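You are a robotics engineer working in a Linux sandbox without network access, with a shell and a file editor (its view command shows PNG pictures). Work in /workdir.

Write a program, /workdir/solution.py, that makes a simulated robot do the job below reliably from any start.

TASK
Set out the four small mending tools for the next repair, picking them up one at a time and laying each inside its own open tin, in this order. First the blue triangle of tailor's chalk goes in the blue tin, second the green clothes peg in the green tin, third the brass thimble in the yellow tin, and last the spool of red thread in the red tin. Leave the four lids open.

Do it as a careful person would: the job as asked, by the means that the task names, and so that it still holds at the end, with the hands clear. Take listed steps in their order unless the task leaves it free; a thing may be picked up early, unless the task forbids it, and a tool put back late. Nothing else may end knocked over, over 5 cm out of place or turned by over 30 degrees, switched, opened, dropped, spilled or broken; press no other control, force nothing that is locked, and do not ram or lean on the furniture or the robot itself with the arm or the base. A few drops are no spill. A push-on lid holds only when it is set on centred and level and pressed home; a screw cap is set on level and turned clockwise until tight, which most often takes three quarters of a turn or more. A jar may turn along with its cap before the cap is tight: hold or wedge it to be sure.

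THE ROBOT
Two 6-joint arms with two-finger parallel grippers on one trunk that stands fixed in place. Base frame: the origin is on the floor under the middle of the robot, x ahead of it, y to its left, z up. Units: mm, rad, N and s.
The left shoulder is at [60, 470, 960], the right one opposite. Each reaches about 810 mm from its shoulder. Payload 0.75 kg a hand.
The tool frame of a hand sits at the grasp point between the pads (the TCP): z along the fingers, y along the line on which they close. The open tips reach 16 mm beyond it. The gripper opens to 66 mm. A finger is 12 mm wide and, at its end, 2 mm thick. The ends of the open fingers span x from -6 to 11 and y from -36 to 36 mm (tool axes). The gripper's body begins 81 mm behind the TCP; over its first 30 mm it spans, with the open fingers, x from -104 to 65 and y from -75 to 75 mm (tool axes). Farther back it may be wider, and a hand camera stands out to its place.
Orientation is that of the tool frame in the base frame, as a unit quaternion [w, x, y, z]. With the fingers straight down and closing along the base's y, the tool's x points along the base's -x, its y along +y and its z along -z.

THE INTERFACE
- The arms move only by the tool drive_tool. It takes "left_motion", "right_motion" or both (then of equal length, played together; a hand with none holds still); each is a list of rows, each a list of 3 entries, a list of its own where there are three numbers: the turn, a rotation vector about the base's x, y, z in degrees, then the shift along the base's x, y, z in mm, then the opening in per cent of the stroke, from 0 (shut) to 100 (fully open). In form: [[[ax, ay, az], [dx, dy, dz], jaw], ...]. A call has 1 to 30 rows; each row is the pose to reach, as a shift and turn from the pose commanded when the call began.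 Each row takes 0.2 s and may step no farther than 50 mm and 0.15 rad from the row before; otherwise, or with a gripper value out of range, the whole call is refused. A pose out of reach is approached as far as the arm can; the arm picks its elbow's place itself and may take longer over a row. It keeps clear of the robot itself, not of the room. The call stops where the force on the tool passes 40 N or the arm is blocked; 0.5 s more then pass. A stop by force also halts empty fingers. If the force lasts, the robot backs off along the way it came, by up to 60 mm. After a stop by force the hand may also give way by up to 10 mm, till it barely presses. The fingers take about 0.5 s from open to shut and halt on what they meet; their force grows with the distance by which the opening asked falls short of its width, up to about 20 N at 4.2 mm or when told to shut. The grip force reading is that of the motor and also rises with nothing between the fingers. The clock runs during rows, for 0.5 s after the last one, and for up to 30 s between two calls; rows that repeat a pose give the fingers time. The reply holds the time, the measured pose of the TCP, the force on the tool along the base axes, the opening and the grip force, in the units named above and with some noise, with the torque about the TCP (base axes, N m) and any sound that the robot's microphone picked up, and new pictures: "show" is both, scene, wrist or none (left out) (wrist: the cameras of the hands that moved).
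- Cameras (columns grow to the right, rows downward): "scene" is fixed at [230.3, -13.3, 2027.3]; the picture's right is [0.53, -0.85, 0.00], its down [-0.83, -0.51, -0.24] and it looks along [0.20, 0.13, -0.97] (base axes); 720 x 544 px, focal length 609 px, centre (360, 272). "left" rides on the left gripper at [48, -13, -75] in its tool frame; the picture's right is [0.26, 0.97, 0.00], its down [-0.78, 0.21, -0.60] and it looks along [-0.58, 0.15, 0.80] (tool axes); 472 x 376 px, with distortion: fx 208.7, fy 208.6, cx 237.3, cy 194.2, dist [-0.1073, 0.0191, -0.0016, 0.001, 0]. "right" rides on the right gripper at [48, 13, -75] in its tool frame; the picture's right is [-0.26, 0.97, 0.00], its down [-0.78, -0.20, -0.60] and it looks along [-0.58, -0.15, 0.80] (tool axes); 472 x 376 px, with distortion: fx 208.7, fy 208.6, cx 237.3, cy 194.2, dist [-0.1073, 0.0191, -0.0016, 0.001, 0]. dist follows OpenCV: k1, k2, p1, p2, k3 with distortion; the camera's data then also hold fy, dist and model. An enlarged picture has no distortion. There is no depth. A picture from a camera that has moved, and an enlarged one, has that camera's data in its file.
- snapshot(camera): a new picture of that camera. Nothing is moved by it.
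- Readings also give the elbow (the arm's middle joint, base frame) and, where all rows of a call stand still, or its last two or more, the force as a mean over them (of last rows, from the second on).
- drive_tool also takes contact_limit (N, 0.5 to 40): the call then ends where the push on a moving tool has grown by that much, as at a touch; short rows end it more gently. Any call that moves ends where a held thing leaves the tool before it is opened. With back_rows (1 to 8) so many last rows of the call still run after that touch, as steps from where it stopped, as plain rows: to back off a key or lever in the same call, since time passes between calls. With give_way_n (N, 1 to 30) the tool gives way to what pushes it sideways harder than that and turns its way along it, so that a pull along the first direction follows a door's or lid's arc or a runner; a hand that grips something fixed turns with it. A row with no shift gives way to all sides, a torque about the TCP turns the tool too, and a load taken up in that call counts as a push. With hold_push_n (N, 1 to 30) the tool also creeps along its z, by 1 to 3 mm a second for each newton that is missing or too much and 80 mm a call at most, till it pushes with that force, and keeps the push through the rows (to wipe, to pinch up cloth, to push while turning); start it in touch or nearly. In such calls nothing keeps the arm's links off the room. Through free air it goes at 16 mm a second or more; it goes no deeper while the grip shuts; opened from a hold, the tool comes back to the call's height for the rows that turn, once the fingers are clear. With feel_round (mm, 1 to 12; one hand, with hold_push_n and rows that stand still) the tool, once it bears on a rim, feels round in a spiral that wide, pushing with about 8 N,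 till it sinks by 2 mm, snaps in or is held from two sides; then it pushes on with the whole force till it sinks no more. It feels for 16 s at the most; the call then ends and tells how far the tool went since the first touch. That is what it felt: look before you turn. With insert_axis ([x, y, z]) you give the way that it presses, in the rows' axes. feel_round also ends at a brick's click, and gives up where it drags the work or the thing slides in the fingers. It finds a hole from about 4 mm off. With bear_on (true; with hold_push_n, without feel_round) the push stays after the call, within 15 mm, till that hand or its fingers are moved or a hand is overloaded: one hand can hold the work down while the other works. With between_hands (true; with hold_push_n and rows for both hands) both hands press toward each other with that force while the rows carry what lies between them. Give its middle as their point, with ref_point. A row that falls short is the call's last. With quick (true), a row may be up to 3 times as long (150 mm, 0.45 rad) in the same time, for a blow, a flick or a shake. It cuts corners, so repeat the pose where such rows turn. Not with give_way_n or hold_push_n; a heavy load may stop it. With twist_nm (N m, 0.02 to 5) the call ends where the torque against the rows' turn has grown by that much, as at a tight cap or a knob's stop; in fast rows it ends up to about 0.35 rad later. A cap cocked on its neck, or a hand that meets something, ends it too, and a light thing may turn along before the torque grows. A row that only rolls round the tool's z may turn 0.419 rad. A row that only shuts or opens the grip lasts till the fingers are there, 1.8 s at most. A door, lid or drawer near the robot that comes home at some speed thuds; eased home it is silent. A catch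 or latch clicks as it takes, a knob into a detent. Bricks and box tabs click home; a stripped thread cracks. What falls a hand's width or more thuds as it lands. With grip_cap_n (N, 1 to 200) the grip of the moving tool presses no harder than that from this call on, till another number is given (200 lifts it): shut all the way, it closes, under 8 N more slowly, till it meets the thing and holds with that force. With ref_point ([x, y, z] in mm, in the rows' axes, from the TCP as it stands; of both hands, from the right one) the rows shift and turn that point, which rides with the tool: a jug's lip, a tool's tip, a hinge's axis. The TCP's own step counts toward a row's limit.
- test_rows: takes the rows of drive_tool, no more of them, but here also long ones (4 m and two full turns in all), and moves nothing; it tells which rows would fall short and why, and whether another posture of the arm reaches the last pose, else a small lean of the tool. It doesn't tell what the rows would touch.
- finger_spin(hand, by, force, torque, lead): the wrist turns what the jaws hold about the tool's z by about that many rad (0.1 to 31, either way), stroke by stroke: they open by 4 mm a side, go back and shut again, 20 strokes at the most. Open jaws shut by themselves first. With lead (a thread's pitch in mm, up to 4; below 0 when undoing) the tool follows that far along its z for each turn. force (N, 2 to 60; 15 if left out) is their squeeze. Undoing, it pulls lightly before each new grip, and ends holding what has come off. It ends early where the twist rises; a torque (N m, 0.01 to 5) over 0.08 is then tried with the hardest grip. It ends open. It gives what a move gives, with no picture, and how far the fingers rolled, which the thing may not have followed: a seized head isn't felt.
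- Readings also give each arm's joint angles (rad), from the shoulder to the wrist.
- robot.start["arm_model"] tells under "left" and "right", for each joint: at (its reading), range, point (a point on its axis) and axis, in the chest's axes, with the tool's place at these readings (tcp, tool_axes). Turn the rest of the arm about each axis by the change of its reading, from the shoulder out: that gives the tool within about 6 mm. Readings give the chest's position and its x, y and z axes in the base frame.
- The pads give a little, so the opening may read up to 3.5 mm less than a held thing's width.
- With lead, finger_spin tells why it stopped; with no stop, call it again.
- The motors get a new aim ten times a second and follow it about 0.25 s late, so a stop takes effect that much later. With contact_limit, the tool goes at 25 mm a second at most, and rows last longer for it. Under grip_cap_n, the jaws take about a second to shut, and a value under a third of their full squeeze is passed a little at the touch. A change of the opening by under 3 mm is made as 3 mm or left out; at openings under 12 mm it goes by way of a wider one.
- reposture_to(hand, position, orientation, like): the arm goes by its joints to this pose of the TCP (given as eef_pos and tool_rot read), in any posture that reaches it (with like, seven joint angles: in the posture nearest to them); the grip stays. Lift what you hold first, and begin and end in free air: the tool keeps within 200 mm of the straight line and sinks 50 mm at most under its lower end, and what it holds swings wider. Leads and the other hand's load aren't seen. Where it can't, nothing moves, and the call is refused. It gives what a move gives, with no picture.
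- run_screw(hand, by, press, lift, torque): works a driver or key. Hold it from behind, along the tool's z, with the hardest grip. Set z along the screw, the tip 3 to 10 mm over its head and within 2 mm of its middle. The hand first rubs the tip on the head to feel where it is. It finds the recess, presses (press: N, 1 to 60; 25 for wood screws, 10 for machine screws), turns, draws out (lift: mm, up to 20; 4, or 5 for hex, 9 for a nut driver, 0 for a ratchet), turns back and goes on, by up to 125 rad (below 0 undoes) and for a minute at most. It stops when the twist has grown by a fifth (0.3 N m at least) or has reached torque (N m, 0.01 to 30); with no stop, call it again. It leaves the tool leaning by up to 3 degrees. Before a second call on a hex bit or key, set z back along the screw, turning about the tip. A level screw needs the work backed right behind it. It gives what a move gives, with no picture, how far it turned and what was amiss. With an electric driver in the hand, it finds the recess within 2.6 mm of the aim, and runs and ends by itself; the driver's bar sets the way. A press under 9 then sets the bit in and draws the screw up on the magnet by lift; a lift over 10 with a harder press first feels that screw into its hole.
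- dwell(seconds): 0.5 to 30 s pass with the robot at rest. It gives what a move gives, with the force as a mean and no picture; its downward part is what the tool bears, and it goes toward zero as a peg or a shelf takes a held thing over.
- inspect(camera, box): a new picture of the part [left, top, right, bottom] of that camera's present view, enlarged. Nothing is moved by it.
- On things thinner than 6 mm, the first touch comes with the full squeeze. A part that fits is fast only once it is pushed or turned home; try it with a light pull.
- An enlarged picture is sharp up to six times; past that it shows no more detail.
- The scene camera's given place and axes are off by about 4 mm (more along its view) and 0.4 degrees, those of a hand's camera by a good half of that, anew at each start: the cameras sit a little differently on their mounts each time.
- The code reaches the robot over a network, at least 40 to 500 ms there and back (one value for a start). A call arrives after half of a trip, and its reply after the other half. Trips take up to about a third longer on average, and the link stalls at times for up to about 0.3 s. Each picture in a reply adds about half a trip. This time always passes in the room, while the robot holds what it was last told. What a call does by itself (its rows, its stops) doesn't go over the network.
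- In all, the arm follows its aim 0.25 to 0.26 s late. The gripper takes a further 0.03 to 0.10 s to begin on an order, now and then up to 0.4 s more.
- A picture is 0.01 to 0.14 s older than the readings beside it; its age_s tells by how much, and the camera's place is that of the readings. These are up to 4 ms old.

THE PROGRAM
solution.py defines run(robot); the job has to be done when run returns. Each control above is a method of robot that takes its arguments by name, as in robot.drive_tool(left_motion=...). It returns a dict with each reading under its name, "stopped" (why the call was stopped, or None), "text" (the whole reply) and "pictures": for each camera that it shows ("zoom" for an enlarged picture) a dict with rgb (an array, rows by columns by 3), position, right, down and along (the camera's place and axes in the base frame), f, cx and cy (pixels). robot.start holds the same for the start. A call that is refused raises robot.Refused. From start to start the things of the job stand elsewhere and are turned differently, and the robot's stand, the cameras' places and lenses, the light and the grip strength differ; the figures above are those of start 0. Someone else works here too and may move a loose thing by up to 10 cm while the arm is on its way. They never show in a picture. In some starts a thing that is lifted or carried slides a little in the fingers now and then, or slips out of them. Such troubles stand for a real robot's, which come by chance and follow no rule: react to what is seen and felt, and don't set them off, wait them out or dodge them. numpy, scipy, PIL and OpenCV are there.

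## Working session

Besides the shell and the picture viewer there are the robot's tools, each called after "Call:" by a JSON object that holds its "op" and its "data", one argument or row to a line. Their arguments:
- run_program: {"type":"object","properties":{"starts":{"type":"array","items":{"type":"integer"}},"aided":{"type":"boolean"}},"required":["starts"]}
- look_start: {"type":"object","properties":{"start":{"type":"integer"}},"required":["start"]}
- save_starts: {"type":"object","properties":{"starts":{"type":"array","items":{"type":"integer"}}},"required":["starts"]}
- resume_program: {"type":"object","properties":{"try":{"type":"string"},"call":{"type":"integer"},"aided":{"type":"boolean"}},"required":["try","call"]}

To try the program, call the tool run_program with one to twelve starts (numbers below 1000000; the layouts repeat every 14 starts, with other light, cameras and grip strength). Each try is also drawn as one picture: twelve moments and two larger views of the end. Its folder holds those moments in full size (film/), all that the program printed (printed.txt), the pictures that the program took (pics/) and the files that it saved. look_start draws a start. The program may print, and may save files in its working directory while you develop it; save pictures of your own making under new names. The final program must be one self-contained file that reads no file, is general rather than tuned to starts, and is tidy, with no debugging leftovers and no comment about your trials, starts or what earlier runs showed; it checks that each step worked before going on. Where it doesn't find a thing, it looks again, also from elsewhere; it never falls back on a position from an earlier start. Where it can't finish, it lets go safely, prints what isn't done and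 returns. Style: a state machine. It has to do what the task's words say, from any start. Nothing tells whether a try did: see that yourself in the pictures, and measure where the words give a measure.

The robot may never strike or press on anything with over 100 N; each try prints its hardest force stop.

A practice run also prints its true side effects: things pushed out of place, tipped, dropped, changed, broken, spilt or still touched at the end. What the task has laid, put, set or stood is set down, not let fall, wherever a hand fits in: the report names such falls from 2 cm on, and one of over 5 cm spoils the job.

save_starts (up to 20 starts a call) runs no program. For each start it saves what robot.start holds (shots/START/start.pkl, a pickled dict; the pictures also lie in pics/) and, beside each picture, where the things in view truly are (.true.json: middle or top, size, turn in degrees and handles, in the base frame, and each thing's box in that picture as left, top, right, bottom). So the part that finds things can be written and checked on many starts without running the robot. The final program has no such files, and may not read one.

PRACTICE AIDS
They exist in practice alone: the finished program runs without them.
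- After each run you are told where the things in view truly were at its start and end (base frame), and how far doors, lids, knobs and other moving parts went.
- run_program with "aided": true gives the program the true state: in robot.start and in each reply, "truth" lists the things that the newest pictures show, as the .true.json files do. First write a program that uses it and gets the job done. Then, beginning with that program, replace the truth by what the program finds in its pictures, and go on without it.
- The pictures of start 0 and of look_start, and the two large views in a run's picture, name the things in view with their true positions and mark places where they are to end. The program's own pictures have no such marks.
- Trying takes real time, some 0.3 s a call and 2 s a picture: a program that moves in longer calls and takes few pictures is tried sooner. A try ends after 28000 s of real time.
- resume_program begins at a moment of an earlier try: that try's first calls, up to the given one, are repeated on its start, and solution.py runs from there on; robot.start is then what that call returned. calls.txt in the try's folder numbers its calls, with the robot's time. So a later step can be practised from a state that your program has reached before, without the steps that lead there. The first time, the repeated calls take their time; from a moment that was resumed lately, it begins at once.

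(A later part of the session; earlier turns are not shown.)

```bash
cd /workdir && cat src/p2_vision.py src/p5_arm.py
```

```text
# ------------------------------------------------------------------ seeing

class View:
    """A picture, made that of a pinhole camera and freed of its colour cast."""

    def __init__(self, picture):
        rgb = np.asarray(picture["rgb"], np.float32)
        height, width = rgb.shape[:2]
        self.focal = float(picture["f"])
        self.centre = np.array([picture["cx"], picture["cy"]], float)
        self.clear = np.ones((height, width), np.uint8)
        if picture.get("dist") is not None:
            lens = np.array([[self.focal, 0, self.centre[0]],
                             [0, picture.get("fy", self.focal), self.centre[1]], [0, 0, 1]])
            border = np.array([width, height]) // 12
            self.centre += border
            plain = np.array([[self.focal, 0, self.centre[0]], [0, self.focal, self.centre[1]], [0, 0, 1]])
            maps = cv2.initUndistortRectifyMap(lens, np.asarray(picture["dist"], float), None, plain,
                                               (width + 2 * int(border[0]), height + 2 * int(border[1])),
                                               cv2.CV_32FC1)
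            rgb = cv2.remap(rgb, *maps, cv2.INTER_LINEAR, borderMode=cv2.BORDER_REPLICATE)
            self.clear = cv2.remap(self.clear, *maps, cv2.INTER_NEAREST)
        self.rgb = rgb / self.cast(rgb)
        self.pose = np.eye(4)
        axes = np.array([picture["right"], picture["down"], picture["along"]], float).T
        self.pose[:3, :3] = Rotation.from_matrix(axes).as_matrix()
        self.pose[:3, 3] = picture["position"]

    @staticmethod
    def cast(rgb):
        """The tint of what is nearly grey."""
        pixels = rgb[::4, ::4].reshape(-1, 3)
        top = pixels.max(axis=1)
        grey = pixels[(top - pixels.min(axis=1) < 0.4 * top) & (top > 20) & (top < 220)]
        if len(grey) < 0.1 * len(pixels):
            return np.ones(3, np.float32)
        return np.median(grey / grey.mean(axis=1, keepdims=True), axis=0)

    @property
    def eye(self):
        return self.pose[:3, 3]

    def local(self, points):
        return (points - self.eye) @ self.pose[:3, :3]

    def project(self, points):
        local = self.local(np.asarray(points, float))
        return self.focal * local[..., :2] / np.maximum(local[..., 2:], 1.0) + self.centre

    def on_level(self, pixels, z):
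        """Where the rays through these pixels meet a level plane."""
        slopes = (np.asarray(pixels, float) - self.centre) / self.focal
        rays = np.concatenate([slopes, np.ones_like(slopes[..., :1])], axis=-1) @ self.pose[:3, :3].T
        return self.eye + rays * (z - self.eye[2]) / np.minimum(rays[..., 2:], -1e-3)

    def scale(self, point):
        """Pixels to the mm at a point, or at many."""
        return self.focal / np.maximum(self.local(np.asarray(point, float))[..., 2], 1.0)

    def normals(self, points, tangents):
        direction = unit(self.project(points + tangents) - self.project(points))
        return direction[:, ::-1] * (-1, 1)

    def outline(self, points):
        """The outline of a convex body, as far as it lies before the camera."""
        depth = self.local(points)[:, 2] - 10
        before, behind = depth > 0, depth <= 0
        if not before.any():
            return None
        if behind.any():
            share = (depth[before, None] / (depth[before, None] - depth[behind]))[..., None]
            cut = points[before, None] * (1 - share) + points[behind] * share
            points = np.vstack([points[before], cut.reshape(-1, 3)])
        return cv2.convexHull(self.project(points).astype(np.float32))[:, 0]

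    def cover(self, bodies, margin=0):
        """The pixels that these convex bodies cover, and a margin round them."""
        mask = np.zeros_like(self.clear)
        for body in bodies:
            outline = self.outline(body)
            if outline is not None:
                cv2.fillConvexPoly(mask, np.round(outline).astype(np.int32), 1)
        return grown(mask, margin)

    def hide(self, bodies, margin):
        self.clear = self.clear & (1 - self.cover(bodies, margin))

    def slopes(self, blur):
        """How the logarithm of the brightness changes to the right and downward, as 2 x rows x columns."""
        return np.array(np.gradient(np.log(cv2.GaussianBlur(self.rgb.mean(axis=2), (0, 0), blur) + 12))[::-1])

    def edges(self, region, blur, least_slope):
        """The pixels in a region at which the brightness changes most steeply, and in which direction."""
        slopes = self.slopes(blur)
        steepness = np.hypot(*slopes)
        rows, columns = np.nonzero(region & self.clear & (steepness > least_slope))
        pixels, normals = np.c_[columns, rows], unit(slopes[:, rows, columns].T)
        crest = steepness[rows, columns] >= np.maximum(sample(steepness, pixels + normals),
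                                                       sample(steepness, pixels - normals))
        return pixels[crest], normals[crest]

    def chroma(self, colour):
        red, green, blue = cv2.split(self.rgb)
        if colour == "yellow":
            return np.minimum(red, green) - blue - 0.5 * np.abs(red - green)
        if colour == "green":
            return green - np.maximum(red, blue)
        if colour == "blue":
            return blue - np.maximum(red, green)
        return red - np.maximum(green, blue) - np.abs(green - blue)


def grown(mask, margin):
    size = 2 * int(round(margin)) + 1
    return cv2.dilate(mask, cv2.getStructuringElement(cv2.MORPH_ELLIPSE, (size, size)))


def sample(image, pixels, order=1):
    return map_coordinates(image, [pixels[..., 1], pixels[..., 0]], order=order, mode="constant")


def blobs(mask, least_area):
    """The connected parts of a mask as arrays of pixels, the largest first."""
    count, labels, stats, _ = cv2.connectedComponentsWithStats(mask.astype(np.uint8))
    for label in sorted(range(1, count), key=lambda k: -stats[k, cv2.CC_STAT_AREA]):
        if stats[label, cv2.CC_STAT_AREA] >= least_area:
            left, top, width, height = stats[label, :4]
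            yield np.argwhere(labels[top:top + height, left:left + width] == label)[:, ::-1] + (left, top)


def blocks(pose, low, high, eye, points):
    """Whether a box stands between the eye and each point."""
    start = carry(inverse(pose), [eye])
    way = carry(inverse(pose), points) - start
    way[np.abs(way) < 1e-6] = 1e-6
    first, second = (np.asarray(low) - start) / way, (np.asarray(high) - start) / way
    enter = np.minimum(first, second).max(axis=1)
    return (enter < np.maximum(first, second).min(axis=1)) & (enter > 0) & (enter < 0.97)


def tin_edges(view, tin, tins):
    """Points on a tin's visible edges, with the picture's directions toward their duller side."""
    eye = carry(inverse(tin.pose), [view.eye])[0]
    facing = ((eye - WALL_POINTS) * WALL_NORMALS).sum(axis=1) > 0
    wall, normal, rim = WALL_POINTS[facing], WALL_NORMALS[facing], (0, 0, TIN_HEIGHT)
    behind = (((eye - LID_POINTS) * LID_NORMALS).sum(axis=1) > 0) == ((eye - LID[:3, 3]) @ LID[:3, 0] < 0)
    points = np.vstack([WALL_POINTS[~facing] + rim, wall + rim - TIN_WALL * normal, wall + (0, 0, TIN_FOOT),
                        LID_POINTS + np.outer(behind, LID_THICKNESS * LID[:3, 0])])
    outward = np.vstack([WALL_NORMALS[~facing], -normal, normal])
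    tangents = np.vstack([np.cross(outward, (0, 0, 1)), LID_TANGENTS]) @ tin.pose[:3, :3].T
    outward = np.vstack([outward, LID_NORMALS]) @ tin.pose[:3, :3].T
    points = carry(tin.pose, points)
    visible = (view.local(points)[:, 2] > 20) & (sample(view.clear, view.project(points), 0) > 0)
    for other in tins:
        visible &= ~blocks(other.pose @ LID, (0, -LID_HALF_WIDTH, 0),
                           (LID_THICKNESS, LID_HALF_WIDTH, LID_LENGTH), view.eye, points)
        if other is not tin:
            visible &= ~blocks(other.pose, (*-TIN_HALF, 0), (*TIN_HALF, TIN_HEIGHT), view.eye, points)
    points, tangents, outward = points[visible], tangents[visible], outward[visible]
    normals = view.normals(points, tangents)
    side = ((view.project(points + outward) - view.project(points)) * normals).sum(axis=1)
    return points, normals * np.sign(side)[:, None]


@dataclass
class Alignment:
    shift: np.ndarray       # three shifts and three turns about the pivot
    covariance: np.ndarray
    found: dict             # by colour: the share of the edge points that were found
    count: dict             # by colour: the edge points in view


def align_tins(view, tins, pivot, covariance, reach, others=()):
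    """The rigid shift of the tins that lays their edges on those of the picture."""
    edges = [tin_edges(view, tin, [*tins, *others]) for tin in tins]
    points, normals = (np.vstack([edge[k] for edge in edges]) for k in (0, 1))
    owner = np.concatenate([np.full(len(edge[0]), k) for k, edge in enumerate(edges)])
    count = {tin.colour: len(edge[0]) for tin, edge in zip(tins, edges)}
    if len(points) < 25:
        return Alignment(np.zeros(6), covariance, dict.fromkeys(count, 0.0), count)
    images = [np.maximum(view.chroma(tin.colour), 0) for tin in tins]
    images = [image / max(np.percentile(image, 99.7), 30) for image in images]

    def profile(pixels, blur):
        values = np.zeros(pixels.shape[:-1])
        for k, image in enumerate(images):
            if count[tins[k].colour]:
                values[owner == k] = sample(cv2.GaussianBlur(image, (0, 0), blur), pixels[owner == k])
        return values

    def pixels_at(shift):
        return view.project(carry(pose_of(pivot + shift[:3], shift[3:]), points - pivot))

    def slopes_at(shift):
        steps = np.diag([0.1] * 3 + [0.001] * 3)
        return np.stack([(pixels_at(shift + step) - pixels_at(shift)) / step.sum() for step in steps], axis=-1)

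    # First the best of many guesses on a blurred picture, then edge by edge.
    shift, spread, stiffness = np.zeros(6), covariance * 1.5, np.linalg.inv(covariance)
    random = np.random.default_rng(0)
    base, slopes = pixels_at(shift), slopes_at(shift)
    for blur in np.array([0.5, 0.35, 0.25, 0.18]) * reach:
        guesses = np.vstack([shift, random.multivariate_normal(shift, spread, 500)])
        pixels = base[:, None] + np.swapaxes(slopes @ guesses.T, 1, 2)
        step = profile(pixels[:, :, None] + normals[:, None, None] * np.array([[-blur], [blur]]), blur / 2)
        score = (np.tanh(3 * (step[..., 0] - step[..., 1])) * sample(view.clear, pixels, 0)).mean(axis=0)
        best = guesses[np.argsort(0.002 * ((guesses @ stiffness) * guesses).sum(axis=1) - score)[:25]]
        shift, spread = best[:8].mean(axis=0), 1.5 * np.cov(best.T) + 0.003 * covariance
    for width in (0.6 * reach, 0.4 * reach, 0.25 * reach, 3, 2, 2):
        offsets = np.arange(-2 * width - 1, 2 * width + 1.1, 0.25)
        pixels = pixels_at(shift)[:, None] + offsets[:, None] * normals[:, None]
        values = profile(pixels, 0.8)
        falls, offsets = (values[:, :-8] - values[:, 8:]) * sample(view.clear, pixels[:, 4:-4], 0), offsets[4:-4]
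        peaks = (falls >= np.roll(falls, 1, axis=1)) & (falls > np.roll(falls, -1, axis=1))
        peaks[:, [0, -1]] = False
        best = (falls * peaks * np.exp(-0.5 * (offsets / width) ** 2)).argmax(axis=1)
        strength = np.clip((falls * peaks)[np.arange(len(best)), best] / 0.15, 0, 1)
        slopes, gaps, start = (slopes_at(shift) * normals[..., None]).sum(axis=1), offsets[best], shift
        for _ in range(5):
            misses = gaps - slopes @ (shift - start)
            weights = 0.15 * strength / (1 + (misses / (0.5 * width)) ** 2)
            information = stiffness + slopes.T @ (slopes * weights[:, None])
            shift = shift + np.linalg.solve(information, slopes.T @ (weights * misses) - stiffness @ shift)
    hit = (np.abs(misses) < np.maximum(1.2 * view.scale(points), 1.5)) & (strength > 0.3)
    found = {tin.colour: hit[owner == k].sum() / max(count[tin.colour], 1) for k, tin in enumerate(tins)}
    return Alignment(shift, np.linalg.inv(information), found, count)


def refit_tin(view, tin, others=(), height_doubt=0.01):
    """The tin where a fixed camera shows it, and how well it fits there."""
    for doubt in (1.0, 0.4):
        spread = np.array([8 * doubt, 8 * doubt, height_doubt, 1e-5, 1e-5, 6 * DEG * doubt])
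        fit = align_tins(view, [tin], tin.pose[:3, 3], np.diag(spread ** 2),
                         max(10 * doubt * view.scale(tin.pose[:3, 3]), 4), others)
        pose = pose_of(turn=(0, 0, fit.shift[5])) @ tin.pose
        pose[:3, 3] = tin.pose[:3, 3] + fit.shift[:3]
        tin = Tin(tin.colour, pose)
    return tin, fit.found[tin.colour]


def find_tin(view, colour, level, height_doubt=0.01):
    """Searches a picture for a tin that stands near this level; gives it and how well it fits."""
    chroma = cv2.GaussianBlur(view.chroma(colour), (0, 0), 1)
    mask = (chroma > 0.15 * view.rgb.max(axis=2) + 6).astype(np.uint8)
    mask = cv2.morphologyEx(mask, cv2.MORPH_CLOSE, np.ones((5, 5), np.uint8))
    guesses = []
    for pixels in list(blobs(mask, 800))[:5]:
        blob = np.zeros_like(mask)
        blob[pixels[:, 1], pixels[:, 0]] = 1
        cv2.drawContours(blob, cv2.findContours(blob, cv2.RETR_EXTERNAL, cv2.CHAIN_APPROX_SIMPLE)[0], -1, 1, -1)
        middle = np.argwhere(blob)[:, ::-1].mean(axis=0)
        for yaw in np.arange(-180, 180, 15) * DEG:
            pose = pose_of(view.on_level(middle, level + TIN_HEIGHT) - (0, 0, TIN_HEIGHT), (0, 0, yaw))
            for _ in range(3):
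                cover = view.cover([carry(pose, TIN_BODY), carry(pose, TIN_LID)])
                moments = cv2.moments(cover)
                area = max(moments["m00"], 1)
                drawn = np.array([moments["m10"], moments["m01"]]) / area
                pose[:3, 3] += np.subtract(*view.on_level([middle, drawn], level + TIN_HEIGHT))
            guesses.append((np.count_nonzero(cover & blob) / np.count_nonzero(cover | blob), pose))
    guesses.sort(key=lambda guess: -guess[0])
    fits = [refit_tin(view, Tin(colour, pose), (), height_doubt) for _, pose in guesses[:4]]
    return max(fits, key=lambda fit: fit[1], default=(None, 0.0))
# -------------------------------------------------------------------- arms

FAST, SLOW = 32.0, 12.0     # mm a row
ROW_TURN = 0.13
ROWS_PER_CALL = 20
JOINT_PLAY = 45.0           # of a vertical command, what the joints' friction may swallow
LEAST_DRAG = 7.0            # N; the upward force that friction feigns in a free descent
FELT = 4.5                  # N; the force beyond that which counts as a touch
HAND_DOUBT = np.array([8, 8, 8, 3 * DEG, 3 * DEG, 3 * DEG])
MOUNT_SHIFTS = np.mgrid[-6:7, -6:7, -6:7].reshape(3, -1).T.astype(float)


class Setback(Exception):
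    """A step did not work out."""


class Arm:
    """Moves a hand by its readings, and learns from its camera where it truly is."""

    def __init__(self, robot, side):
        self.robot, self.side = robot, side
        self.limb = Limb(robot.start, side)
        self.note(robot.start)
        self.jaw = self.opening
        self.rest = np.r_[self.limb.shoulder + (220, 90 * self.limb.outward, 190), 0, 0, 0]
        self.drags = [LEAST_DRAG]
        self.doubt = np.diag(HAND_DOUBT ** 2)
        self.last_look = self.read
        view = View(robot.start["pictures"][side])
        self.camera = inverse(self.read) @ view.pose
        self.mount_votes = -0.002 * (MOUNT_SHIFTS ** 2).sum(axis=1)
        self.check_mount(view)

    def note(self, reply):
        w, x, y, z = reply[f"{self.side}_tool_rot"]
        self.read = pose_of(reply[f"{self.side}_eef_pos"], Rotation.from_quat((x, y, z, w)).as_rotvec())
        self.opening = reply[f"{self.side}_opening"]
        self.upward_force = reply[f"{self.side}_force"][2]

    @property
    def pose(self):
        return self.limb.corrected(self.read)

    @property
    def stance(self):
        return self.limb.unwound(stance_of(self.pose))

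    @property
    def resting(self):
        return np.linalg.norm((self.rest - self.stance)[:3]) < 40

    def play(self, poses, origin):
        """One call through these poses, as changes from an origin; tells whether all were in reach."""
        rows = [[np.degrees(turn_between(origin, pose)).tolist(), (pose - origin)[:3, 3].tolist(),
                 float(np.clip(100 * self.jaw / STROKE, 0, 100))] for pose in poses]
        try:
            reply = self.robot.drive_tool(**{f"{self.side}_motion": rows})
        except self.robot.Refused as refusal:
            raise Setback(f"a move was refused: {refusal}") from refusal
        self.note(reply)
        if reply["stopped"]:
            raise Setback(reply["stopped"])
        return "out of reach" not in reply["text"]

    def set_jaws(self, opening):
        self.jaw = opening
        self.play([self.read] * 3, self.read)

    def drive(self, stances, pace=SLOW):
        """Commands the way from where the hand is through these stances."""
        way, steps = [self.stance] + [self.limb.unwound(stance) for stance in stances], []
        for first, last in zip(way, way[1:]):
            turn = abs(last[3] - first[3]) + np.linalg.norm((last - first)[4:])
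            count = int(max(np.linalg.norm((last - first)[:3]) / pace, turn / ROW_TURN)) + 1
            steps.extend(np.linspace(first, last, count + 1)[1:])
        poses = np.concatenate([[self.read], self.limb.corrected(hand_pose(steps), -1)])
        for first in range(0, len(steps), ROWS_PER_CALL):
            if not self.play(poses[first + 1:first + 1 + ROWS_PER_CALL], poses[first]):
                if np.linalg.norm((way[-1] - self.stance)[:3]) > 25:
                    raise Setback("the way leads out of the arm's reach")
                return

    def go(self, stances, pace=SLOW, tolerance=4.0):
        """Drives, then adds what is missing till the hand is at the last stance."""
        goal = self.limb.unwound(stances[-1])
        self.drive(stances, pace)
        for _ in range(5):
            miss = goal - self.stance
            if max(np.linalg.norm(miss[:3]), np.abs(miss[3:]).max() / DEG * 1.5) < tolerance:
                return
            self.drive([goal])
        if np.linalg.norm((goal - self.stance)[:3]) > tolerance + 10:
            raise Setback("the hand falls short of its place")

    def travel(self, room, goals, load=None, tolerance=20.0):
        """Goes above the rims from goal to goal."""
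        way = [self.stance]
        for goal in goals:
            way += route(self.limb, room, way[-1], goal, max(self.jaw, self.opening), load)
        self.go(way[1:], FAST, tolerance)

    def centre(self, goal, tolerance):
        """Brings the grip point over a place, at the height and turn that the hand has."""
        for attempt in range(8):
            stance = self.stance
            miss = goal[:2] - stance[:2]
            if np.linalg.norm(miss) < tolerance:
                return
            stance[:2] += miss * (1.3 if attempt else 1)
            self.drive([stance])

    def sink(self, stances, step):
        """Goes down through stances in steps; tells whether it came to the last one unhindered."""
        way = np.array([self.stance] + [self.limb.unwound(stance) for stance in stances])
        way = way[np.r_[True, way[1:, 2] < way[0, 2]]][::-1]
        allowance, progress = np.ptp(way[:, 2]) + JOINT_PLAY, 1.0
        while (height := self.stance[2]) > way[0, 2] + 1:
            goal = np.array([np.interp(height - step, way[:, 2], column) for column in way.T])
            goal[2] = min(goal[2], height - 2)
            if progress < 0.3:      # it may be touching, and must not drag what it touches
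                goal = raised(self.stance, goal[2] - height)
            self.drive([goal])
            allowance -= height - goal[2]
            progress = (height - self.stance[2]) / (height - goal[2])
            if progress > 0.75:
                self.drags.append(self.upward_force)
            elif allowance < 0 or self.upward_force > max(np.percentile(self.drags[-15:], 80), LEAST_DRAG) + FELT:
                self.drive([raised(self.stance, 6)])
                return False
        return True

    def descend(self, stances, step):
        if not self.sink(stances, step):
            raise Setback("the hand met something on its way down")

    def touch_down(self, stance):
        """Goes down till the hand rests on something near the height of a stance."""
        self.sink([raised(stance, 6)], 8)
        if self.stance[2] > stance[2] + 12 or self.sink([stance, raised(stance, -25)], 2.5):
            raise Setback("nothing was felt at the expected height")

    def rise(self, stances):
        """Goes up through stances, with the joints' play taken up on the way to the first."""
        self.go(stances[:1])
        if len(stances) > 1:
            self.go(stances[1:], tolerance=6)

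    def check_mount(self, view):
        """Finds how the camera sits on the hand from the outline of the fingers."""
        brightness = np.log(cv2.GaussianBlur(view.rgb.mean(axis=2), (0, 0), 0.8) + 12)
        hand = view.pose @ inverse(self.camera)
        points, tangents = finger_edges(self.opening)
        across = 1.5 * view.normals(carry(hand, points), tangents @ hand[:3, :3].T)
        pixels = view.project(carry(hand, points - MOUNT_SHIFTS[:, None]))
        steps = np.abs(sample(brightness, pixels + across) - sample(brightness, pixels - across))
        self.mount_votes = self.mount_votes + np.tanh(steps / 0.3).mean(axis=1)

    def aim(self, view):
        """Gives a view of this hand's camera the pose that is now thought true."""
        weights = np.exp((self.mount_votes - self.mount_votes.max()) / 0.03)
        view.pose = self.pose @ pose_of(weights @ MOUNT_SHIFTS / weights.sum()) @ self.camera

    def look(self, empty=True):
        view = View(self.robot.snapshot(camera=self.side)["pictures"][self.side])
        self.read = view.pose @ inverse(self.camera)
        if empty:
            self.check_mount(view)
        self.aim(view)
        view.hide([carry(self.pose, body) for body in finger_bodies(self.opening)], 2)
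        travel = np.linalg.norm((self.read - self.last_look)[:3, 3])
        turn = np.linalg.norm(turn_between(self.last_look, self.read))
        drift = np.minimum(0.06 + travel / 400 + turn / 4, 0.8)
        self.doubt = self.doubt + np.diag((drift * HAND_DOUBT) ** 2)
        self.last_look = self.read
        return view

    def weigh(self, slopes, miss, noise):
        """Corrects the hand's error by a miss that grows with it at these slopes."""
        spread = slopes @ self.doubt @ slopes.T + noise ** 2 * np.eye(len(miss))
        gain = self.doubt @ slopes.T @ np.linalg.inv(spread)
        self.limb.error = self.limb.error + gain @ miss
        self.doubt = self.doubt - gain @ slopes @ self.doubt

    def error_slopes(self, point):
        """How a point that rides with the hand moves with the hand's error."""
        return np.hstack([np.eye(3), np.cross(np.eye(3), point - self.stance[:3]).T])

    def learn_from_tins(self, view, tins):
        """Corrects the hand by the tins in view; gives the colours of those that fit."""
        if not tins:
            return []
        for _ in range(2):
            fit = align_tins(view, tins, self.stance[:3], self.doubt, 20)
            fitting = [tin for tin in tins if fit.count[tin.colour] >= 20 and fit.found[tin.colour] > 0.45]
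            if not fitting:
                return []
            if all(tin in fitting or fit.count[tin.colour] < 20 for tin in tins):
                break
            tins = fitting
        self.limb.error = self.limb.error - fit.shift
        self.doubt = fit.covariance
        self.aim(view)
        return [tin.colour for tin in fitting]

    def learn_from_tool(self, view, seen, known):
        """Corrects the hand by a tool whose place is known; tells whether the two places agree."""
        middle = seen.position + (0, 0, seen.shape.height / 2)
        ray = middle - view.eye
        slopes = np.c_[np.eye(2), -ray[:2] / ray[2]] @ self.error_slopes(middle)
        miss = (known.position - seen.position)[:2]
        if miss @ np.linalg.solve(slopes @ self.doubt @ slopes.T + 9 * np.eye(2), miss) > 12:
            return False
        self.weigh(slopes, miss, 2.5)
        self.aim(view)
        return True

    def learn_from_touch(self, level):
        tips = carry(self.pose, finger_points(self.opening, FINGER_CUTS[:1, 0]).reshape(-1, 3))
        tip = tips[tips[:, 2].argmin()]
        self.doubt[2, 2] += 9
        self.weigh(self.error_slopes(tip)[2:], np.array([level - tip[2]]), 0.3)
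```

```bash
cd /workdir && cat src/p4_plan.py; cat dbg.py drop.py tr.sh ov.py
```

```text
# ---------------------------------------------------------------- planning
# A stance is six numbers: the place of the grip point, the yaw of the hand, and
# its lean as a rotation vector about x and y.

FINGERS_DOWN = pose_of(turn=(0, np.pi, 0)) @ pose_of(-GRIP_POINT)
RELEASE_GAP = 9.0       # by which the jaws open to let go
APPROACH_GAP = 22.0     # by which they are wider than what they come down round
CARRY_GAP = 16.0        # between a carried tool and the tins' rims


def hand_pose(stance):
    """The pose of the tool frame at a stance, or at many."""
    stance = np.asarray(stance, float)
    zero = np.zeros(stance.shape[:-1])
    return (pose_of(stance[..., :3], np.stack([stance[..., 4], stance[..., 5], zero], axis=-1))
            @ pose_of(turn=np.stack([zero, zero, stance[..., 3]], axis=-1)) @ FINGERS_DOWN)


def stance_of(pose):
    pose = pose @ inverse(FINGERS_DOWN)
    up = pose[:3, 2]
    lean = unit(np.cross((0, 0, 1), up)) * np.arccos(np.clip(up[2], -1, 1))
    upright = pose_of(turn=-lean) @ pose
    return np.r_[pose[:3, 3], np.arctan2(upright[1, 0], upright[0, 0]), lean[:2]]


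def raised(stance, height):
    return stance + np.array([0, 0, height, 0, 0, 0])


def body_spheres(camera_y):
    """The gripper behind its fingers as spheres (x, y, z, radius): rail, camera, bracket, wrist."""
    rail = [(x, y, -76, 4) for x in (-16, 16) for y in np.linspace(-71, 71, 11)]
    rail += [(x, y, -93, 4) for x in (-16, 16) for y in (-71, 71)] + [(x, 0, -93, 5) for x in (-30, 30)]
    bracket = [(x, y, z, 6) for y in (-18, 0, 18) for x, z in ((-102, -101), (-110, -115), (-84, -110), (-75, -131))]
    wrist = [(0, 0, z, 36) for z in (-125, -160, -200)]
    return np.array(rail + bracket + wrist + [(54, camera_y * 1.15, -81, 13), (34, camera_y / 2, -86, 6)], float)


class Limb:
    """What an arm can reach, and by how much its hand is off from where it is read."""

    def __init__(self, start, side):
        model = start["arm_model"][side]
        points = np.array(model["point"], float) + start["chest position"]
        self.shoulder, elbow, wrist = points[1], points[3], points[5]
        self.upper = np.linalg.norm(elbow - self.shoulder)
        self.fore = np.linalg.norm(wrist - elbow)
        self.hand = np.linalg.norm(np.subtract(model["tcp"], model["point"][5]))
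        self.twist_limit = np.abs(model["range"][6]).min()
        self.outward = np.sign(self.shoulder[1])
        self.spheres = body_spheres(-13 * self.outward)
        self.error = np.zeros(6)

    def corrected(self, pose, sign=1):
        """The true pose for one that is read; with sign -1 the other way round."""
        grip = carry(pose, [GRIP_POINT])[..., 0, :]
        return pose_of(grip + sign * self.error[:3], sign * self.error[3:]) @ pose_of(-grip) @ pose

    def posture(self, pose):
        """For a pose as it is read: the wrist's distance and bearing, its bend and its twist."""
        finger, jaw = pose[..., :3, 2], pose[..., :3, 1]
        wrist = pose[..., :3, 3] - self.hand * finger - self.shoulder
        distance = np.linalg.norm(wrist, axis=-1)
        bearing = np.arctan2(wrist[..., 1], wrist[..., 0])
        cosine = (distance ** 2 + self.fore ** 2 - self.upper ** 2) / (2 * distance * self.fore)
        rise = np.arcsin(wrist[..., 2] / distance) - np.arccos(np.clip(cosine, -1, 1))
        forearm = np.stack([np.cos(rise) * np.cos(bearing), np.cos(rise) * np.sin(bearing), np.sin(rise)], -1)
        hinge = np.cross(forearm, finger)
        twist = np.arctan2(-(np.cross(hinge, jaw) * finger).sum(-1), (hinge * jaw).sum(-1))
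        return distance, bearing, np.arccos(np.clip((forearm * finger).sum(-1), -1, 1)), twist

    def unwound(self, stance):
        """The stance with the yaw that the wrist has to take to it, so that ways keep off its stop."""
        _, bearing, _, twist = self.posture(self.corrected(hand_pose(stance), -1))
        stance = np.array(stance, float)
        stance[3] = bearing + twist + wrap(stance[3] - bearing - twist)
        return stance

    def strain(self, pose):
        """A cost that grows as a true pose nears the arm's limits."""
        distance, _, bend, twist = self.posture(self.corrected(pose, -1))
        bend_limit = np.where(np.abs(twist) > 2, 1.75, 2.05)
        return (over(distance, self.upper + self.fore - 26, 4) + over(np.abs(twist), self.twist_limit - 0.3, 0.05)
                + over(bend, bend_limit, 0.04))


def over(value, limit, scale):
    return (np.maximum(value - limit, 0) / scale) ** 2


class Room:
    """What the hand has to keep clear of. Its fingers may enter the tin named as open."""

    def __init__(self, level, tins, things=(), opened=None):
        self.level, self.opened = level, opened
        self.boxes = [(tin.pose @ LID, (0, -LID_HALF_WIDTH, -10), (25, LID_HALF_WIDTH, LID_LENGTH + CLASP_LENGTH / 2))
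                      for tin in tins]
        self.boxes += [(tin.pose, (*-TIN_HALF, -100), (*TIN_HALF, TIN_HEIGHT)) for tin in tins if tin is not opened]
        self.boxes += [(thing.pose, thing.shape.points.min(axis=0) - (0, 0, 100), thing.shape.points.max(axis=0))
                       for thing in things]

    def distances(self, points, entering):
        """Of points in the base frame from the nearest obstacle; the first so many may enter."""
        flat = points.reshape(-1, 3).astype(np.float32)
        low, high = flat.min(axis=0) - 40, flat.max(axis=0) + 40
        nearest = np.full(len(flat), 80, np.float32)
        for pose, first, last in self.boxes:
            middle, half = np.add(first, last) / 2, np.subtract(last, first) / 2
            centre, extent = carry(pose, [middle])[0], np.abs(pose[:3, :3]) @ half
            if (centre + extent > low).all() and (centre - extent < high).all():
                x, y, z = (np.abs(pose[:3, :3].T.astype(np.float32) @ (flat - centre.astype(np.float32)).T)
                           - half.astype(np.float32)[:, None])
                nearest = np.minimum(nearest, outside(outside(x, y), z))
        nearest = nearest.reshape(points.shape[:-1])
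        height = points[..., 2] - self.level
        nearest[..., entering:] = np.minimum(nearest[..., entering:], height[..., entering:] - 10)
        if self.opened is not None:
            wall = beyond_wall((points - self.opened.pose[:3, 3]) @ self.opened.pose[:3, :3])
            wall[..., :entering] = -wall[..., :entering] - TIN_WALL
            nearest = np.minimum(nearest, outside(wall, height - TIN_HEIGHT))
        return nearest

    def gaps(self, limb, pose, opening, load=None):
        """The least gaps of the two fingers, of the rest of the gripper and of its load (tool frame)."""
        fingers = finger_hull(round(opening))
        parts = [carry(pose, fingers[0]), carry(pose, fingers[1])]
        if load is not None:
            parts.append(carry(pose, load))
        parts.append(carry(pose, limb.spheres[:, :3]))
        starts = np.cumsum([0] + [part.shape[-2] for part in parts[:-1]])
        distances = self.distances(np.concatenate(parts, axis=-2), starts[-1])
        distances[..., starts[-1]:] -= limb.spheres[:, 3]
        return np.minimum.reduceat(distances, starts, axis=-1)

    def cost(self, limb, pose, opening, load=None):
        gaps = self.gaps(limb, pose, opening, load)
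        return 50 * np.exp(np.minimum(-gaps / 4, 12)).sum(axis=-1) + limb.strain(pose)


@lru_cache(maxsize=None)
def finger_hull(opening):
    """Points on the outer edges of both fingers, with the inner corners of their thick part."""
    levels = np.r_[16.5, 8, 0, np.arange(-8, -60, -6), -66]
    points = finger_points(opening, levels).reshape(2, 4, len(levels), 3)
    return np.concatenate([points[:, 1], points[:, 3], points[:, 0, 5:11:2], points[:, 2, 5:11:2]], axis=1)


def optimise(cost, start, spread, rounds=30, count=90):
    """The numbers near start with the least cost, by sampling, and that cost."""
    random = np.random.default_rng(0)
    start, spread = np.asarray(start, float), np.asarray(spread, float)
    best = mean = np.zeros(len(start))
    covariance = np.eye(len(start))
    for _ in range(rounds):
        guesses = np.vstack([best, random.multivariate_normal(mean, covariance, count)])
        costs = cost(start + guesses * spread)
        elite = guesses[np.argsort(costs)[:count // 6]]
        covariance = 0.6 * covariance + 0.4 * (elite - mean).T @ (elite - mean) / len(elite)
        best, mean = elite[0], elite.mean(axis=0)
    return start + best * spread, costs.min()


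def grasp_stance(seen, grasp, opening):
    """The stance, or stances, for a grasp: heading of the jaws, pitch, roll and offset along the tool."""
    heading, pitch, roll, offset = np.moveaxis(np.asarray(grasp, float), -1, 0)
    across = np.stack([np.cos(heading), np.sin(heading)], axis=-1)
    reach = across @ seen.shape.points[:, :2].T
    middle = across * (reach.max(axis=-1) + reach.min(axis=-1))[..., None] / 2
    height = np.maximum(seen.shape.grip_height, 5 * np.abs(np.sin(pitch)) + (opening / 2 + 3) * np.abs(np.sin(roll)))
    place = np.stack([middle[..., 0] + offset, middle[..., 1], height], axis=-1)
    jaw = heading + seen.yaw
    angles = np.stack([jaw - np.pi / 2, pitch * np.cos(jaw) - roll * np.sin(jaw),
                       pitch * np.sin(jaw) + roll * np.cos(jaw)], axis=-1)
    return np.concatenate([place @ seen.pose[:3, :3].T + seen.position, angles], axis=-1)


def lowest(pose, opening, load):
    """The height of what is lowest, be it the load or a fingertip."""
    tips = carry(pose, finger_points(opening, FINGER_CUTS[:1, 0]).reshape(-1, 3))[..., 2].min(axis=-1)
    return tips if load is None else np.minimum(tips, carry(pose, load)[..., 2].min(axis=-1))


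def set_down_stance(tin, shape, held, numbers):
    """The stance for x, y, drop, yaw and lean, where a load with no drop just meets the tin's floor."""
    stance = np.array(numbers, float)
    drop = np.maximum(stance[..., 2], 0)
    stance[..., 2] = 0
    stance[..., 2] = (tin.pose[2, 3] + TIN_FLOOR + drop
                      - lowest(hand_pose(stance), shape.width, carry(held, shape.points)))
    return stance


def set_down_cost(limb, room, shape, held, numbers):
    """How poor a way to set down this is; held is the tool's pose in the tool frame."""
    tin, load = room.opened, carry(held, shape.points)
    stance = set_down_stance(tin, shape, held, numbers)
    pose, opening = hand_pose(stance), shape.span + RELEASE_GAP
    resting = pose @ held
    middle = carry(resting, [shape.points.mean(axis=0)])[..., 0, :] - tin.pose[:3, 3]
    fall = middle[..., 2] - shape.points[:, 2].mean() - TIN_FLOOR
    tilt = np.arccos(np.clip(resting[..., 2, 2], -1, 1))
    return (room.cost(limb, pose, opening, load) + 0.3 * limb.strain(hand_pose(raised(stance, 25)))
            + fall + over(fall, 12, 2) + over(tilt, 0, 10 * DEG) + over(tilt, shape.steady_tilt, 3 * DEG)
            + over(-numbers[..., 2], 0, 5) + over(np.linalg.norm(middle[..., :2], axis=-1), 0, 10))


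def set_down_start(limb, tin):
    """A first guess for setting down, with the long bracket away from the lid, and its spread."""
    away = -tin.pose[:3, 0]
    yaw = np.arctan2(away[1], away[0]) + limb.outward * 8 * DEG
    return (np.r_[tin.pose[:2, 3], 0, yaw, np.cross((0, 0, 1), away)[:2] * 15 * DEG],
            np.array([8, 8, 5, 10 * DEG, 8 * DEG, 8 * DEG]))


@dataclass
class Plan:
    grasp: np.ndarray
    opening: float
    set_down: np.ndarray
    cost: float

    def stance(self, seen):
        return grasp_stance(seen, self.grasp, self.opening)


def plan_grasp(limb, seen, round_tool, round_tin):
    """The grasp that is best both where the tool lies and for setting it down in its tin."""
    shape = seen.shape
    headings = shape.headings or tuple(np.arange(4) * np.pi / 2)
    start, spread = set_down_start(limb, round_tin.opened)
    freedom = [0 if shape.headings else 25 * DEG, 10 * DEG, 3 * DEG, np.ptp(shape.grip_range) / 2]

    def taking(grasps, opening):
        stance = grasp_stance(seen, grasps, opening)
        pitch, roll, offset = np.abs(grasps[:, 1]), np.abs(grasps[:, 2]), grasps[:, 3]
        upper_tip = (opening + shape.width) / 2 * np.sin(roll)
        return stance, (round_tool.cost(limb, hand_pose(stance), opening)
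                        + limb.strain(hand_pose(raised(stance, shape.height + 15 - shape.grip_height)))
                        + over(pitch, 15 * DEG, 8 * DEG) + over(pitch, 33 * DEG, DEG)
                        + 12 * roll / DEG / shape.height + over(upper_tip, 0.35 * shape.height, 0.5)
                        + over(np.abs(offset - np.mean(shape.grip_range)), np.ptp(shape.grip_range) / 2, 0.5))

    def both(numbers, opening):
        stance, cost = taking(numbers[:, :4], opening)
        held = inverse(hand_pose(stance)) @ seen.pose
        return cost + set_down_cost(limb, round_tin, shape, held, numbers[:, 4:])

    choices = []
    for heading in headings:
        for gap, toll in ((APPROACH_GAP, 0), (APPROACH_GAP / 2, 6)):
            opening = min(shape.span + gap, STROKE)
            grasp, cost = optimise(lambda grasps: taking(grasps, opening)[1] + over(-grasps[:, 1], -15 * DEG, 6 * DEG),
                                   [heading, 15 * DEG, 0, np.mean(shape.grip_range)], freedom, 10, 42)
            choices.append((cost + toll, toll, opening, grasp))
    plans = []
    for _, toll, opening, grasp in sorted(choices, key=lambda choice: choice[0])[:3]:
        numbers, cost = optimise(lambda numbers: both(numbers, opening), np.r_[grasp, start],
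                                 np.r_[freedom, spread], 45)
        plans.append(Plan(numbers[:4], opening, numbers[4:], cost + toll))
    return min(plans, key=lambda plan: plan.cost)


def eased(limb, room, stance, opening, load=None, leeway=(20, 20, 10, 10 * DEG, 8 * DEG, 8 * DEG)):
    """A stance near this one that keeps clear of the room and of the arm's limits."""
    def cost(guesses):
        departure = (guesses - stance) / np.maximum(leeway, 1e-6)
        return room.cost(limb, hand_pose(guesses), opening, load) + (departure ** 2).sum(axis=-1) / 2

    return optimise(cost, stance, leeway, 14, 48)[0]


def climb(limb, room, stance, opening, load, straight=0.0):
    """Stances that lead up from this one till all is above the rims; the first stretch is straight."""
    stances = [stance, raised(stance, straight)] if straight else [stance]
    top = room.level + TIN_HEIGHT + CARRY_GAP
    while (missing := top - lowest(hand_pose(stances[-1]), opening, load)) > 1:
        above = raised(stances[-1], max(missing / np.ceil(missing / 16), 4))
        stances.append(eased(limb, room, above, opening, load, (3, 3, 0, 4 * DEG, 2.5 * DEG, 2.5 * DEG)))
    return stances


def route(limb, room, start, goal, opening, load=None):
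    """Stances that lead from one to another above the rims: straight, or by way of a third."""
    start, goal = limb.unwound(start), limb.unwound(goal)
    share = np.linspace(0, 1, 8)[1:, None]
    scales = np.array([25, 25, 15, 25 * DEG, 10 * DEG, 10 * DEG])
    middle = (start + goal) / 2

    def cost(vias):
        vias = vias[:, None]
        way = np.concatenate([start + share * (vias - start), goal + share[:-1] * (vias - goal)], axis=1)
        return (room.cost(limb, hand_pose(way), opening, load).max(axis=1)
                + (((vias[:, 0] - middle) / scales) ** 2).sum(axis=-1))

    ends = room.cost(limb, hand_pose([start, goal]), opening, load).max()
    if cost(middle[None])[0] < ends + 2:
        return [goal]
    return [optimise(cost, middle, scales, 14, 42)[0], goal]
# ---- development only: records calls and what the program thought
import pickle, time, traceback
_plain_run = run
TRACE = []
def _t(*a): TRACE.append(' '.join(str(x) for x in a))
def _f(q): return '[%.1f %.1f %.1f y%.1f l%.1f,%.1f]' % (*q[:3], *np.degrees(q[3:]))
def _e(e): return '[%.1f %.1f %.1f | %.1f %.1f %.1f]' % (*e[:3], *np.degrees(e[3:]))
def _pack(reply):
    r = {k: v for k, v in reply.items() if k not in ('pictures',)}
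    r['pictures'] = {k: dict(p, rgb=cv2.imencode('.jpg', np.ascontiguousarray(p['rgb']), [cv2.IMWRITE_JPEG_QUALITY, 97, cv2.IMWRITE_JPEG_SAMPLING_FACTOR, cv2.IMWRITE_JPEG_SAMPLING_FACTOR_444])[1]) for k, p in (reply.get('pictures') or {}).items()}
    return r
class _Rec:
    def __init__(s, robot): s.r = robot; s.start = robot.start; s.Refused = robot.Refused; s.log = [('start', {}, _pack(robot.start))]
    def __getattr__(s, name):
        def call(**kw):
            reply = getattr(s.r, name)(**kw); s.log.append((name, kw, _pack(reply))); n = len(s.log) - 1
            if name == 'drive_tool':
                for h in ('left', 'right'):
                    if h + '_motion' in kw:
                        m = kw[h + '_motion']
                        _t(' ', n, h[0], 't%.0f' % reply['t'], len(m), np.round(m[-1][0], 1).tolist(), np.round(m[-1][1], 1).tolist(), '->', reply[h + '_eef_pos'], 'F', reply[h + '_force'], 'o', reply[h + '_opening'], reply['stopped'] or '', 'OUT-OF-REACH' if 'out of reach' in reply['text'] else '', [v for k, v in reply.items() if 'sound' in k or 'heard' in k] or '')
            else: _t(' ', n, name, kw)
            return reply
        return call
NOTES = []
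def _wrap(owner, name, say):
    f = owner[name] if isinstance(owner, dict) else getattr(owner, name)
    def g(*a, **k):
        try: r = f(*a, **k)
        except Setback as s: _t('!!', name, s); raise
        say(r, *a, **k); return r
    if isinstance(owner, dict): owner[name] = g
    else: setattr(owner, name, g)
def _n(): return len(_REC.log) - 1
def _s(s): return 'None' if s is None else '%s#%d (%.1f %.1f %.1f) y%.0f m%.2f' % (s.tool.look, s.tool.shapes.index(s.shape), *s.position, s.yaw / DEG, s.match)
def _draw(kind, view, bodies): NOTES.append((_n(), kind, view.pose.copy(), [np.asarray(b) for b in bodies]))
def _tins(r, arm, view, tins):
    w = np.exp((arm.mount_votes - arm.mount_votes.max()) / 0.03)
    _t('tins', r, 'err', _e(arm.limb.error), 'sd', _e(np.sqrt(np.diag(arm.doubt))), 'mount', (w @ MOUNT_SHIFTS / w.sum()).round(1), 'at', _f(arm.stance))
    _draw('tins', view, tin_bodies(tins)); _draw('fingers', view, [carry(arm.pose, b) for b in finger_bodies(arm.opening)])
_wrap(Arm, 'learn_from_tins', _tins)
_wrap(globals(), 'align_tins', lambda r, view, tins, *a, **k: len(tins) > 1 and _t('  align', {c[0]: (r.count[c], round(float(r.found[c]), 2)) for c in r.count if r.count[c]}))
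_wrap(Arm, 'learn_from_tool', lambda r, arm, view, seen, known: _t('tool', r, _s(seen), 'miss', (seen.position - known.position).round(1), 'err', _e(arm.limb.error)))
_wrap(Arm, 'learn_from_touch', lambda r, arm, level: _t('touch err', _e(arm.limb.error)))
_wrap(Arm, 'touch_down', lambda r, arm, stance: _t('touched; off by', _f(arm.stance - arm.limb.unwound(stance))))
_wrap(globals(), 'fit_tool', lambda r, view, *a, **k: _draw('tool', view, [carry(r.pose, r.shape.points)]))
_wrap(Hold, 'follow', lambda r, h, view, hand: _draw('tool', view, [carry(hand, h.points)]))
_wrap(Bench, 'locate', lambda r, b, *a: _t('locate', _s(r)))
_wrap(Bench, 'survey', lambda r, b: _t('level', b.level, {c[0]: (*t.pose[:2, 3].round(1).tolist(), round(float(np.degrees(np.arctan2(t.pose[1, 0], t.pose[0, 0]))), 1)) for c, t in b.tins.items()}))
_wrap(globals(), 'plan_grasp', lambda r, limb, *a: _t('plan', limb.outward, 'c%.0f' % r.cost, np.degrees(r.grasp[:3]).round(), r.grasp[3].round(), r.opening, _f(r.set_down)))
_wrap(Job, 'sight_tool', lambda r, j: _t('sight', _s(r), 'in hand', (inverse(j.arm.pose) @ r.pose - inverse(hand_pose(j.chosen.stance(r))) @ r.pose)[:3, 3].round(1)))
_wrap(globals(), 'lies_in', lambda r, view, tin: (_t('lies_in', tin.colour, r), NOTES.append((_n(), 'in:' + tin.colour, view.pose.copy(), [tin.pose.copy()]))))
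for _st in State:
    if _st is not State.END: _wrap(Job, _st.name.lower(), lambda r, j, _st=_st: _t('==', _st.name, '->', r.name))
def run(robot):
    global _REC
    _REC = _Rec(robot); t0 = time.process_time()
    try: _plain_run(_REC)
    except Exception: print(traceback.format_exc()[-900:]); _t(traceback.format_exc())
    finally:
        print('calls', len(_REC.log), 'cpu %.0f' % (time.process_time() - t0))
        pickle.dump((_REC.log, NOTES), open('log.pkl', 'wb')); open('trace.txt', 'w').write('\n'.join(TRACE) + '\n')
# ---- development only: lets each tool fall once on its way
_DROPPED = set(); _JOB = []
_init = Job.__init__
def _init2(self, robot):
    _init(self, robot); _JOB.append(self); self.rnd = np.random.default_rng(int(abs(robot.start['left_eef_pos'][0] * 10 + robot.start['right_eef_pos'][1] * 1000)))
    self.when = {t: self.rnd.choice(WHEN) for t in TOOLS}
Job.__init__ = _init2
WHEN = ['lift', 'carry', 'carry', 'align']
_play = Arm.play
def _play2(self, poses, origin):
    import inspect
    j = _JOB[0] if _JOB else None
    if j and j.hold is not None and j.tool not in _DROPPED and len(poses) > 1 and j.when[j.tool] in [f.function for f in inspect.stack(0)] and (j.when[j.tool] != 'lift' or len(poses) > 4):
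        _DROPPED.add(j.tool); k = int(j.rnd.integers(max(1, len(poses) // 3), len(poses)))
        rows = [[np.degrees(turn_between(origin, p)).tolist(), (p - origin)[:3, 3].tolist(), 0.0 if i < k - 1 else 100 * (self.opening + 8) / 66] for i, p in enumerate(poses[:k + 1])]
        self.note(self.robot.drive_tool(**{f'{self.side}_motion': rows})); _t('DROP', j.tool.look, j.when[j.tool], _f(self.stance)); print('DROP', j.tool.look, j.when[j.tool], _f(self.stance))
        self.set_jaws(0); raise Setback('dropped')
    return _play(self, poses, origin)
Arm.play = _play2
#!/bin/bash
# tr.sh RUN : the trace without the calls
sed 's/np.float64(\([^)]*\))/\1/g' runs/$1*/trace.txt | grep -v '^  ' | grep -v '^tins\|^tool\|^touch err\|^level' | grep -v '^== [A-Z_]* -> \(PLAN\|APPROACH\|GRIP\|LIFT\|CARRY\|SET_DOWN\|RELEASE\|CHECK\)$' | cut -c1-150
# python3 ov.py RUN n1 n2 ... : overlays -> v/ov.png
import sys,pickle,glob
from draw import *
def loadrun(r):
    d=glob.glob(f'/workdir/runs/{r}*')[0]
    log,notes=pickle.load(open(d+'/log.pkl','rb'))
    return log,notes
def pic(log,n):
    p=dict(list(log[n][2]['pictures'].values())[0]);p['rgb']=cv2.imdecode(p['rgb'],1);return p
COL=dict(tins=(0,255,255),fingers=(255,128,0),tool=(255,0,255),prior=(0,0,255))
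if __name__=='__main__':
    log,notes=loadrun(sys.argv[1]);ims=[];plain='-p' in sys.argv
    ns=[int(a) for a in sys.argv[2:] if a[0]!='-']
    for n in ns:
        v=View(pic(log,n));im=show(v,.7)
        for m,kind,pose,bodies in notes:
            if m==n and not plain and kind in COL:
                v.pose=pose
                for b in bodies: poly(im,v.outline(b),COL[kind])
        im=cv2.resize(im,(550,438),interpolation=cv2.INTER_AREA);text(im,str(n));ims.append(im)
    sheet(ims,min(3,len(ims)),'v/ov.png')
```

```bash
cd /workdir && ls runs | tail -20; ./tr.sh 010_start25 | tail -60; cat runs/010_start25/printed.txt; ls runs/010_start25
```

```text
004_start11
004_start9
006_start3
007_start3
008_start0
008_start1
008_start2
008_start4
008_start5
008_start6
009_start12
009_start13
009_start5
009_start7
009_start8
009_start9
010_start16
010_start21
010_start24
010_start25
touched; off by [-1.1 0.2 -1.7 y-0.0 l-0.1,0.3]
sight blue#0 (337.3 325.3 924.6) y65 m0.96 in hand [2.4 0.2 0.5]
touched; off by [1.1 -1.4 -0.1 y0.0 l-0.1,0.1]
sight blue#0 (337.6 325.5 924.6) y65 m0.93 in hand [-0.3  1.2 -0.3]
== CARRY -> ALIGN
touched; off by [0.6 -0.5 0.5 y-0.2 l0.2,-0.5]
lies_in blue True
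== CHECK -> SURVEY
locate None
lies_in green True
== SURVEY -> SURVEY
locate brass#0 (319.4 -54.1 924.6) y0 m0.82
plan 1.0 c42 [295.  22. -14.] 0.0 41.0 [442.2 -80.1 12.0 y171.8 l-23.2,-23.5]
plan -1.0 c11 [254.  16.  -0.] 0.0 41.0 [442.2 -68.1 -0.1 y175.8 l-8.3,-13.5]
sight brass#0 (320.9 -55.3 924.6) y0 m0.81 in hand [-62.8   0.5 110.1]
sight brass#0 (317.9 -56.1 924.6) y0 m0.75 in hand [-21.5  -3.3  85.3]
sight brass#0 (318.0 -53.4 924.6) y0 m0.86 in hand [-8.2 -1.  29. ]
touched; off by [-0.1 -0.3 3.5 y0.4 l0.0,-0.2]
sight brass#0 (319.1 -52.9 924.6) y0 m0.89 in hand [0.3 0.8 0.4]
DROP brass carry [338.0 -67.9 1019.1 y176.7 l-3.4,-17.2]
!! carry dropped
== RECOVER -> SURVEY
locate None
lies_in yellow True
== SURVEY -> SURVEY
locate spool#0 (320.6 -183.9 924.6) y0 m0.92
plan 1.0 c391 [239.  35. -27.] 0.0 39.0 [408.2 -187.8 36.1 y-221.4 l-43.5,-31.9]
plan -1.0 c3 [-101.   12.   -0.] 0.0 50.0 [437.0 -223.9 -0.1 y-179.4 l0.1,-11.7]
sight spool#0 (322.1 -185.0 924.6) y0 m0.95 in hand [-34.9   0.8 102.1]
!! sight_tool the tool does not lie as it did
!! approach the tool does not lie as it did
== RECOVER -> SURVEY
locate spool#0 (315.5 -256.2 924.6) y0 m0.91
plan 1.0 c635 [245.  38. -36.] 0.0 39.0 [404.4 -203.7 35.4 y-222.0 l-47.4,-31.4]
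plan -1.0 c3 [258.  12.  -0.] 0.0 50.0 [437.0 -223.9 -0.0 y-179.4 l0.1,-11.7]
sight spool#0 (316.7 -257.3 924.6) y0 m0.95 in hand [-32.9  -0.4  99.9]
sight spool#0 (315.1 -255.1 924.6) y0 m0.91 in hand [-10.7  -0.4  68.7]
sight spool#0 (315.9 -254.9 924.6) y0 m0.92 in hand [-5.7  0.6 34.8]
sight spool#0 (316.3 -254.8 924.6) y0 m0.91 in hand [ 0.3  1.7 -0.4]
== CARRY -> ALIGN
DROP spool align [396.3 -225.4 1032.1 y179.4 l0.0,-10.5]
!! align dropped
== RECOVER -> SURVEY
locate spool#1 (354.7 -178.3 924.6) y71 m0.96
plan 1.0 c587 [-90. -35. -27.] 0.0 39.0 [437.5 -191.5 33.8 y-65.2 l-45.1,-29.4]
plan -1.0 c40 [-90.  28. -15.] 0.0 39.0 [433.0 -228.5 -0.0 y-183.7 l-8.4,-9.3]
sight spool#1 (353.9 -179.1 924.6) y71 m0.93 in hand [-38.   11.1 114.5]
sight spool#1 (353.2 -178.5 924.6) y72 m0.93 in hand [-41.5 -27.5  77.2]
sight spool#1 (353.6 -179.0 924.6) y72 m0.96 in hand [-17.2 -10.3  31.5]
touched; off by [-0.1 0.8 -0.1 y-0.2 l0.1,-0.2]
sight spool#1 (352.8 -177.7 924.6) y73 m0.87 in hand [-0.9 -0.4 -1.2]
== CARRY -> ALIGN
touched; off by [-0.9 -0.7 -0.4 y0.5 l-0.0,-0.2]
lies_in red True
== CHECK -> REVIEW
lies_in blue True
lies_in green True
lies_in yellow True
lies_in red True
== REVIEW -> END
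DROP blue lift [342.1 329.5 987.5 y126.0 l-9.8,-7.3]
LIFT: dropped
DROP brass carry [338.0 -67.9 1019.1 y176.7 l-3.4,-17.2]
CARRY: dropped
APPROACH: the tool does not lie as it did
DROP spool align [396.3 -225.4 1032.1 y179.4 l0.0,-10.5]
ALIGN: dropped
calls 238 cpu 26
calls.txt
film
film.png
log.pkl
pics
printed.txt
solution.py
trace.txt
```

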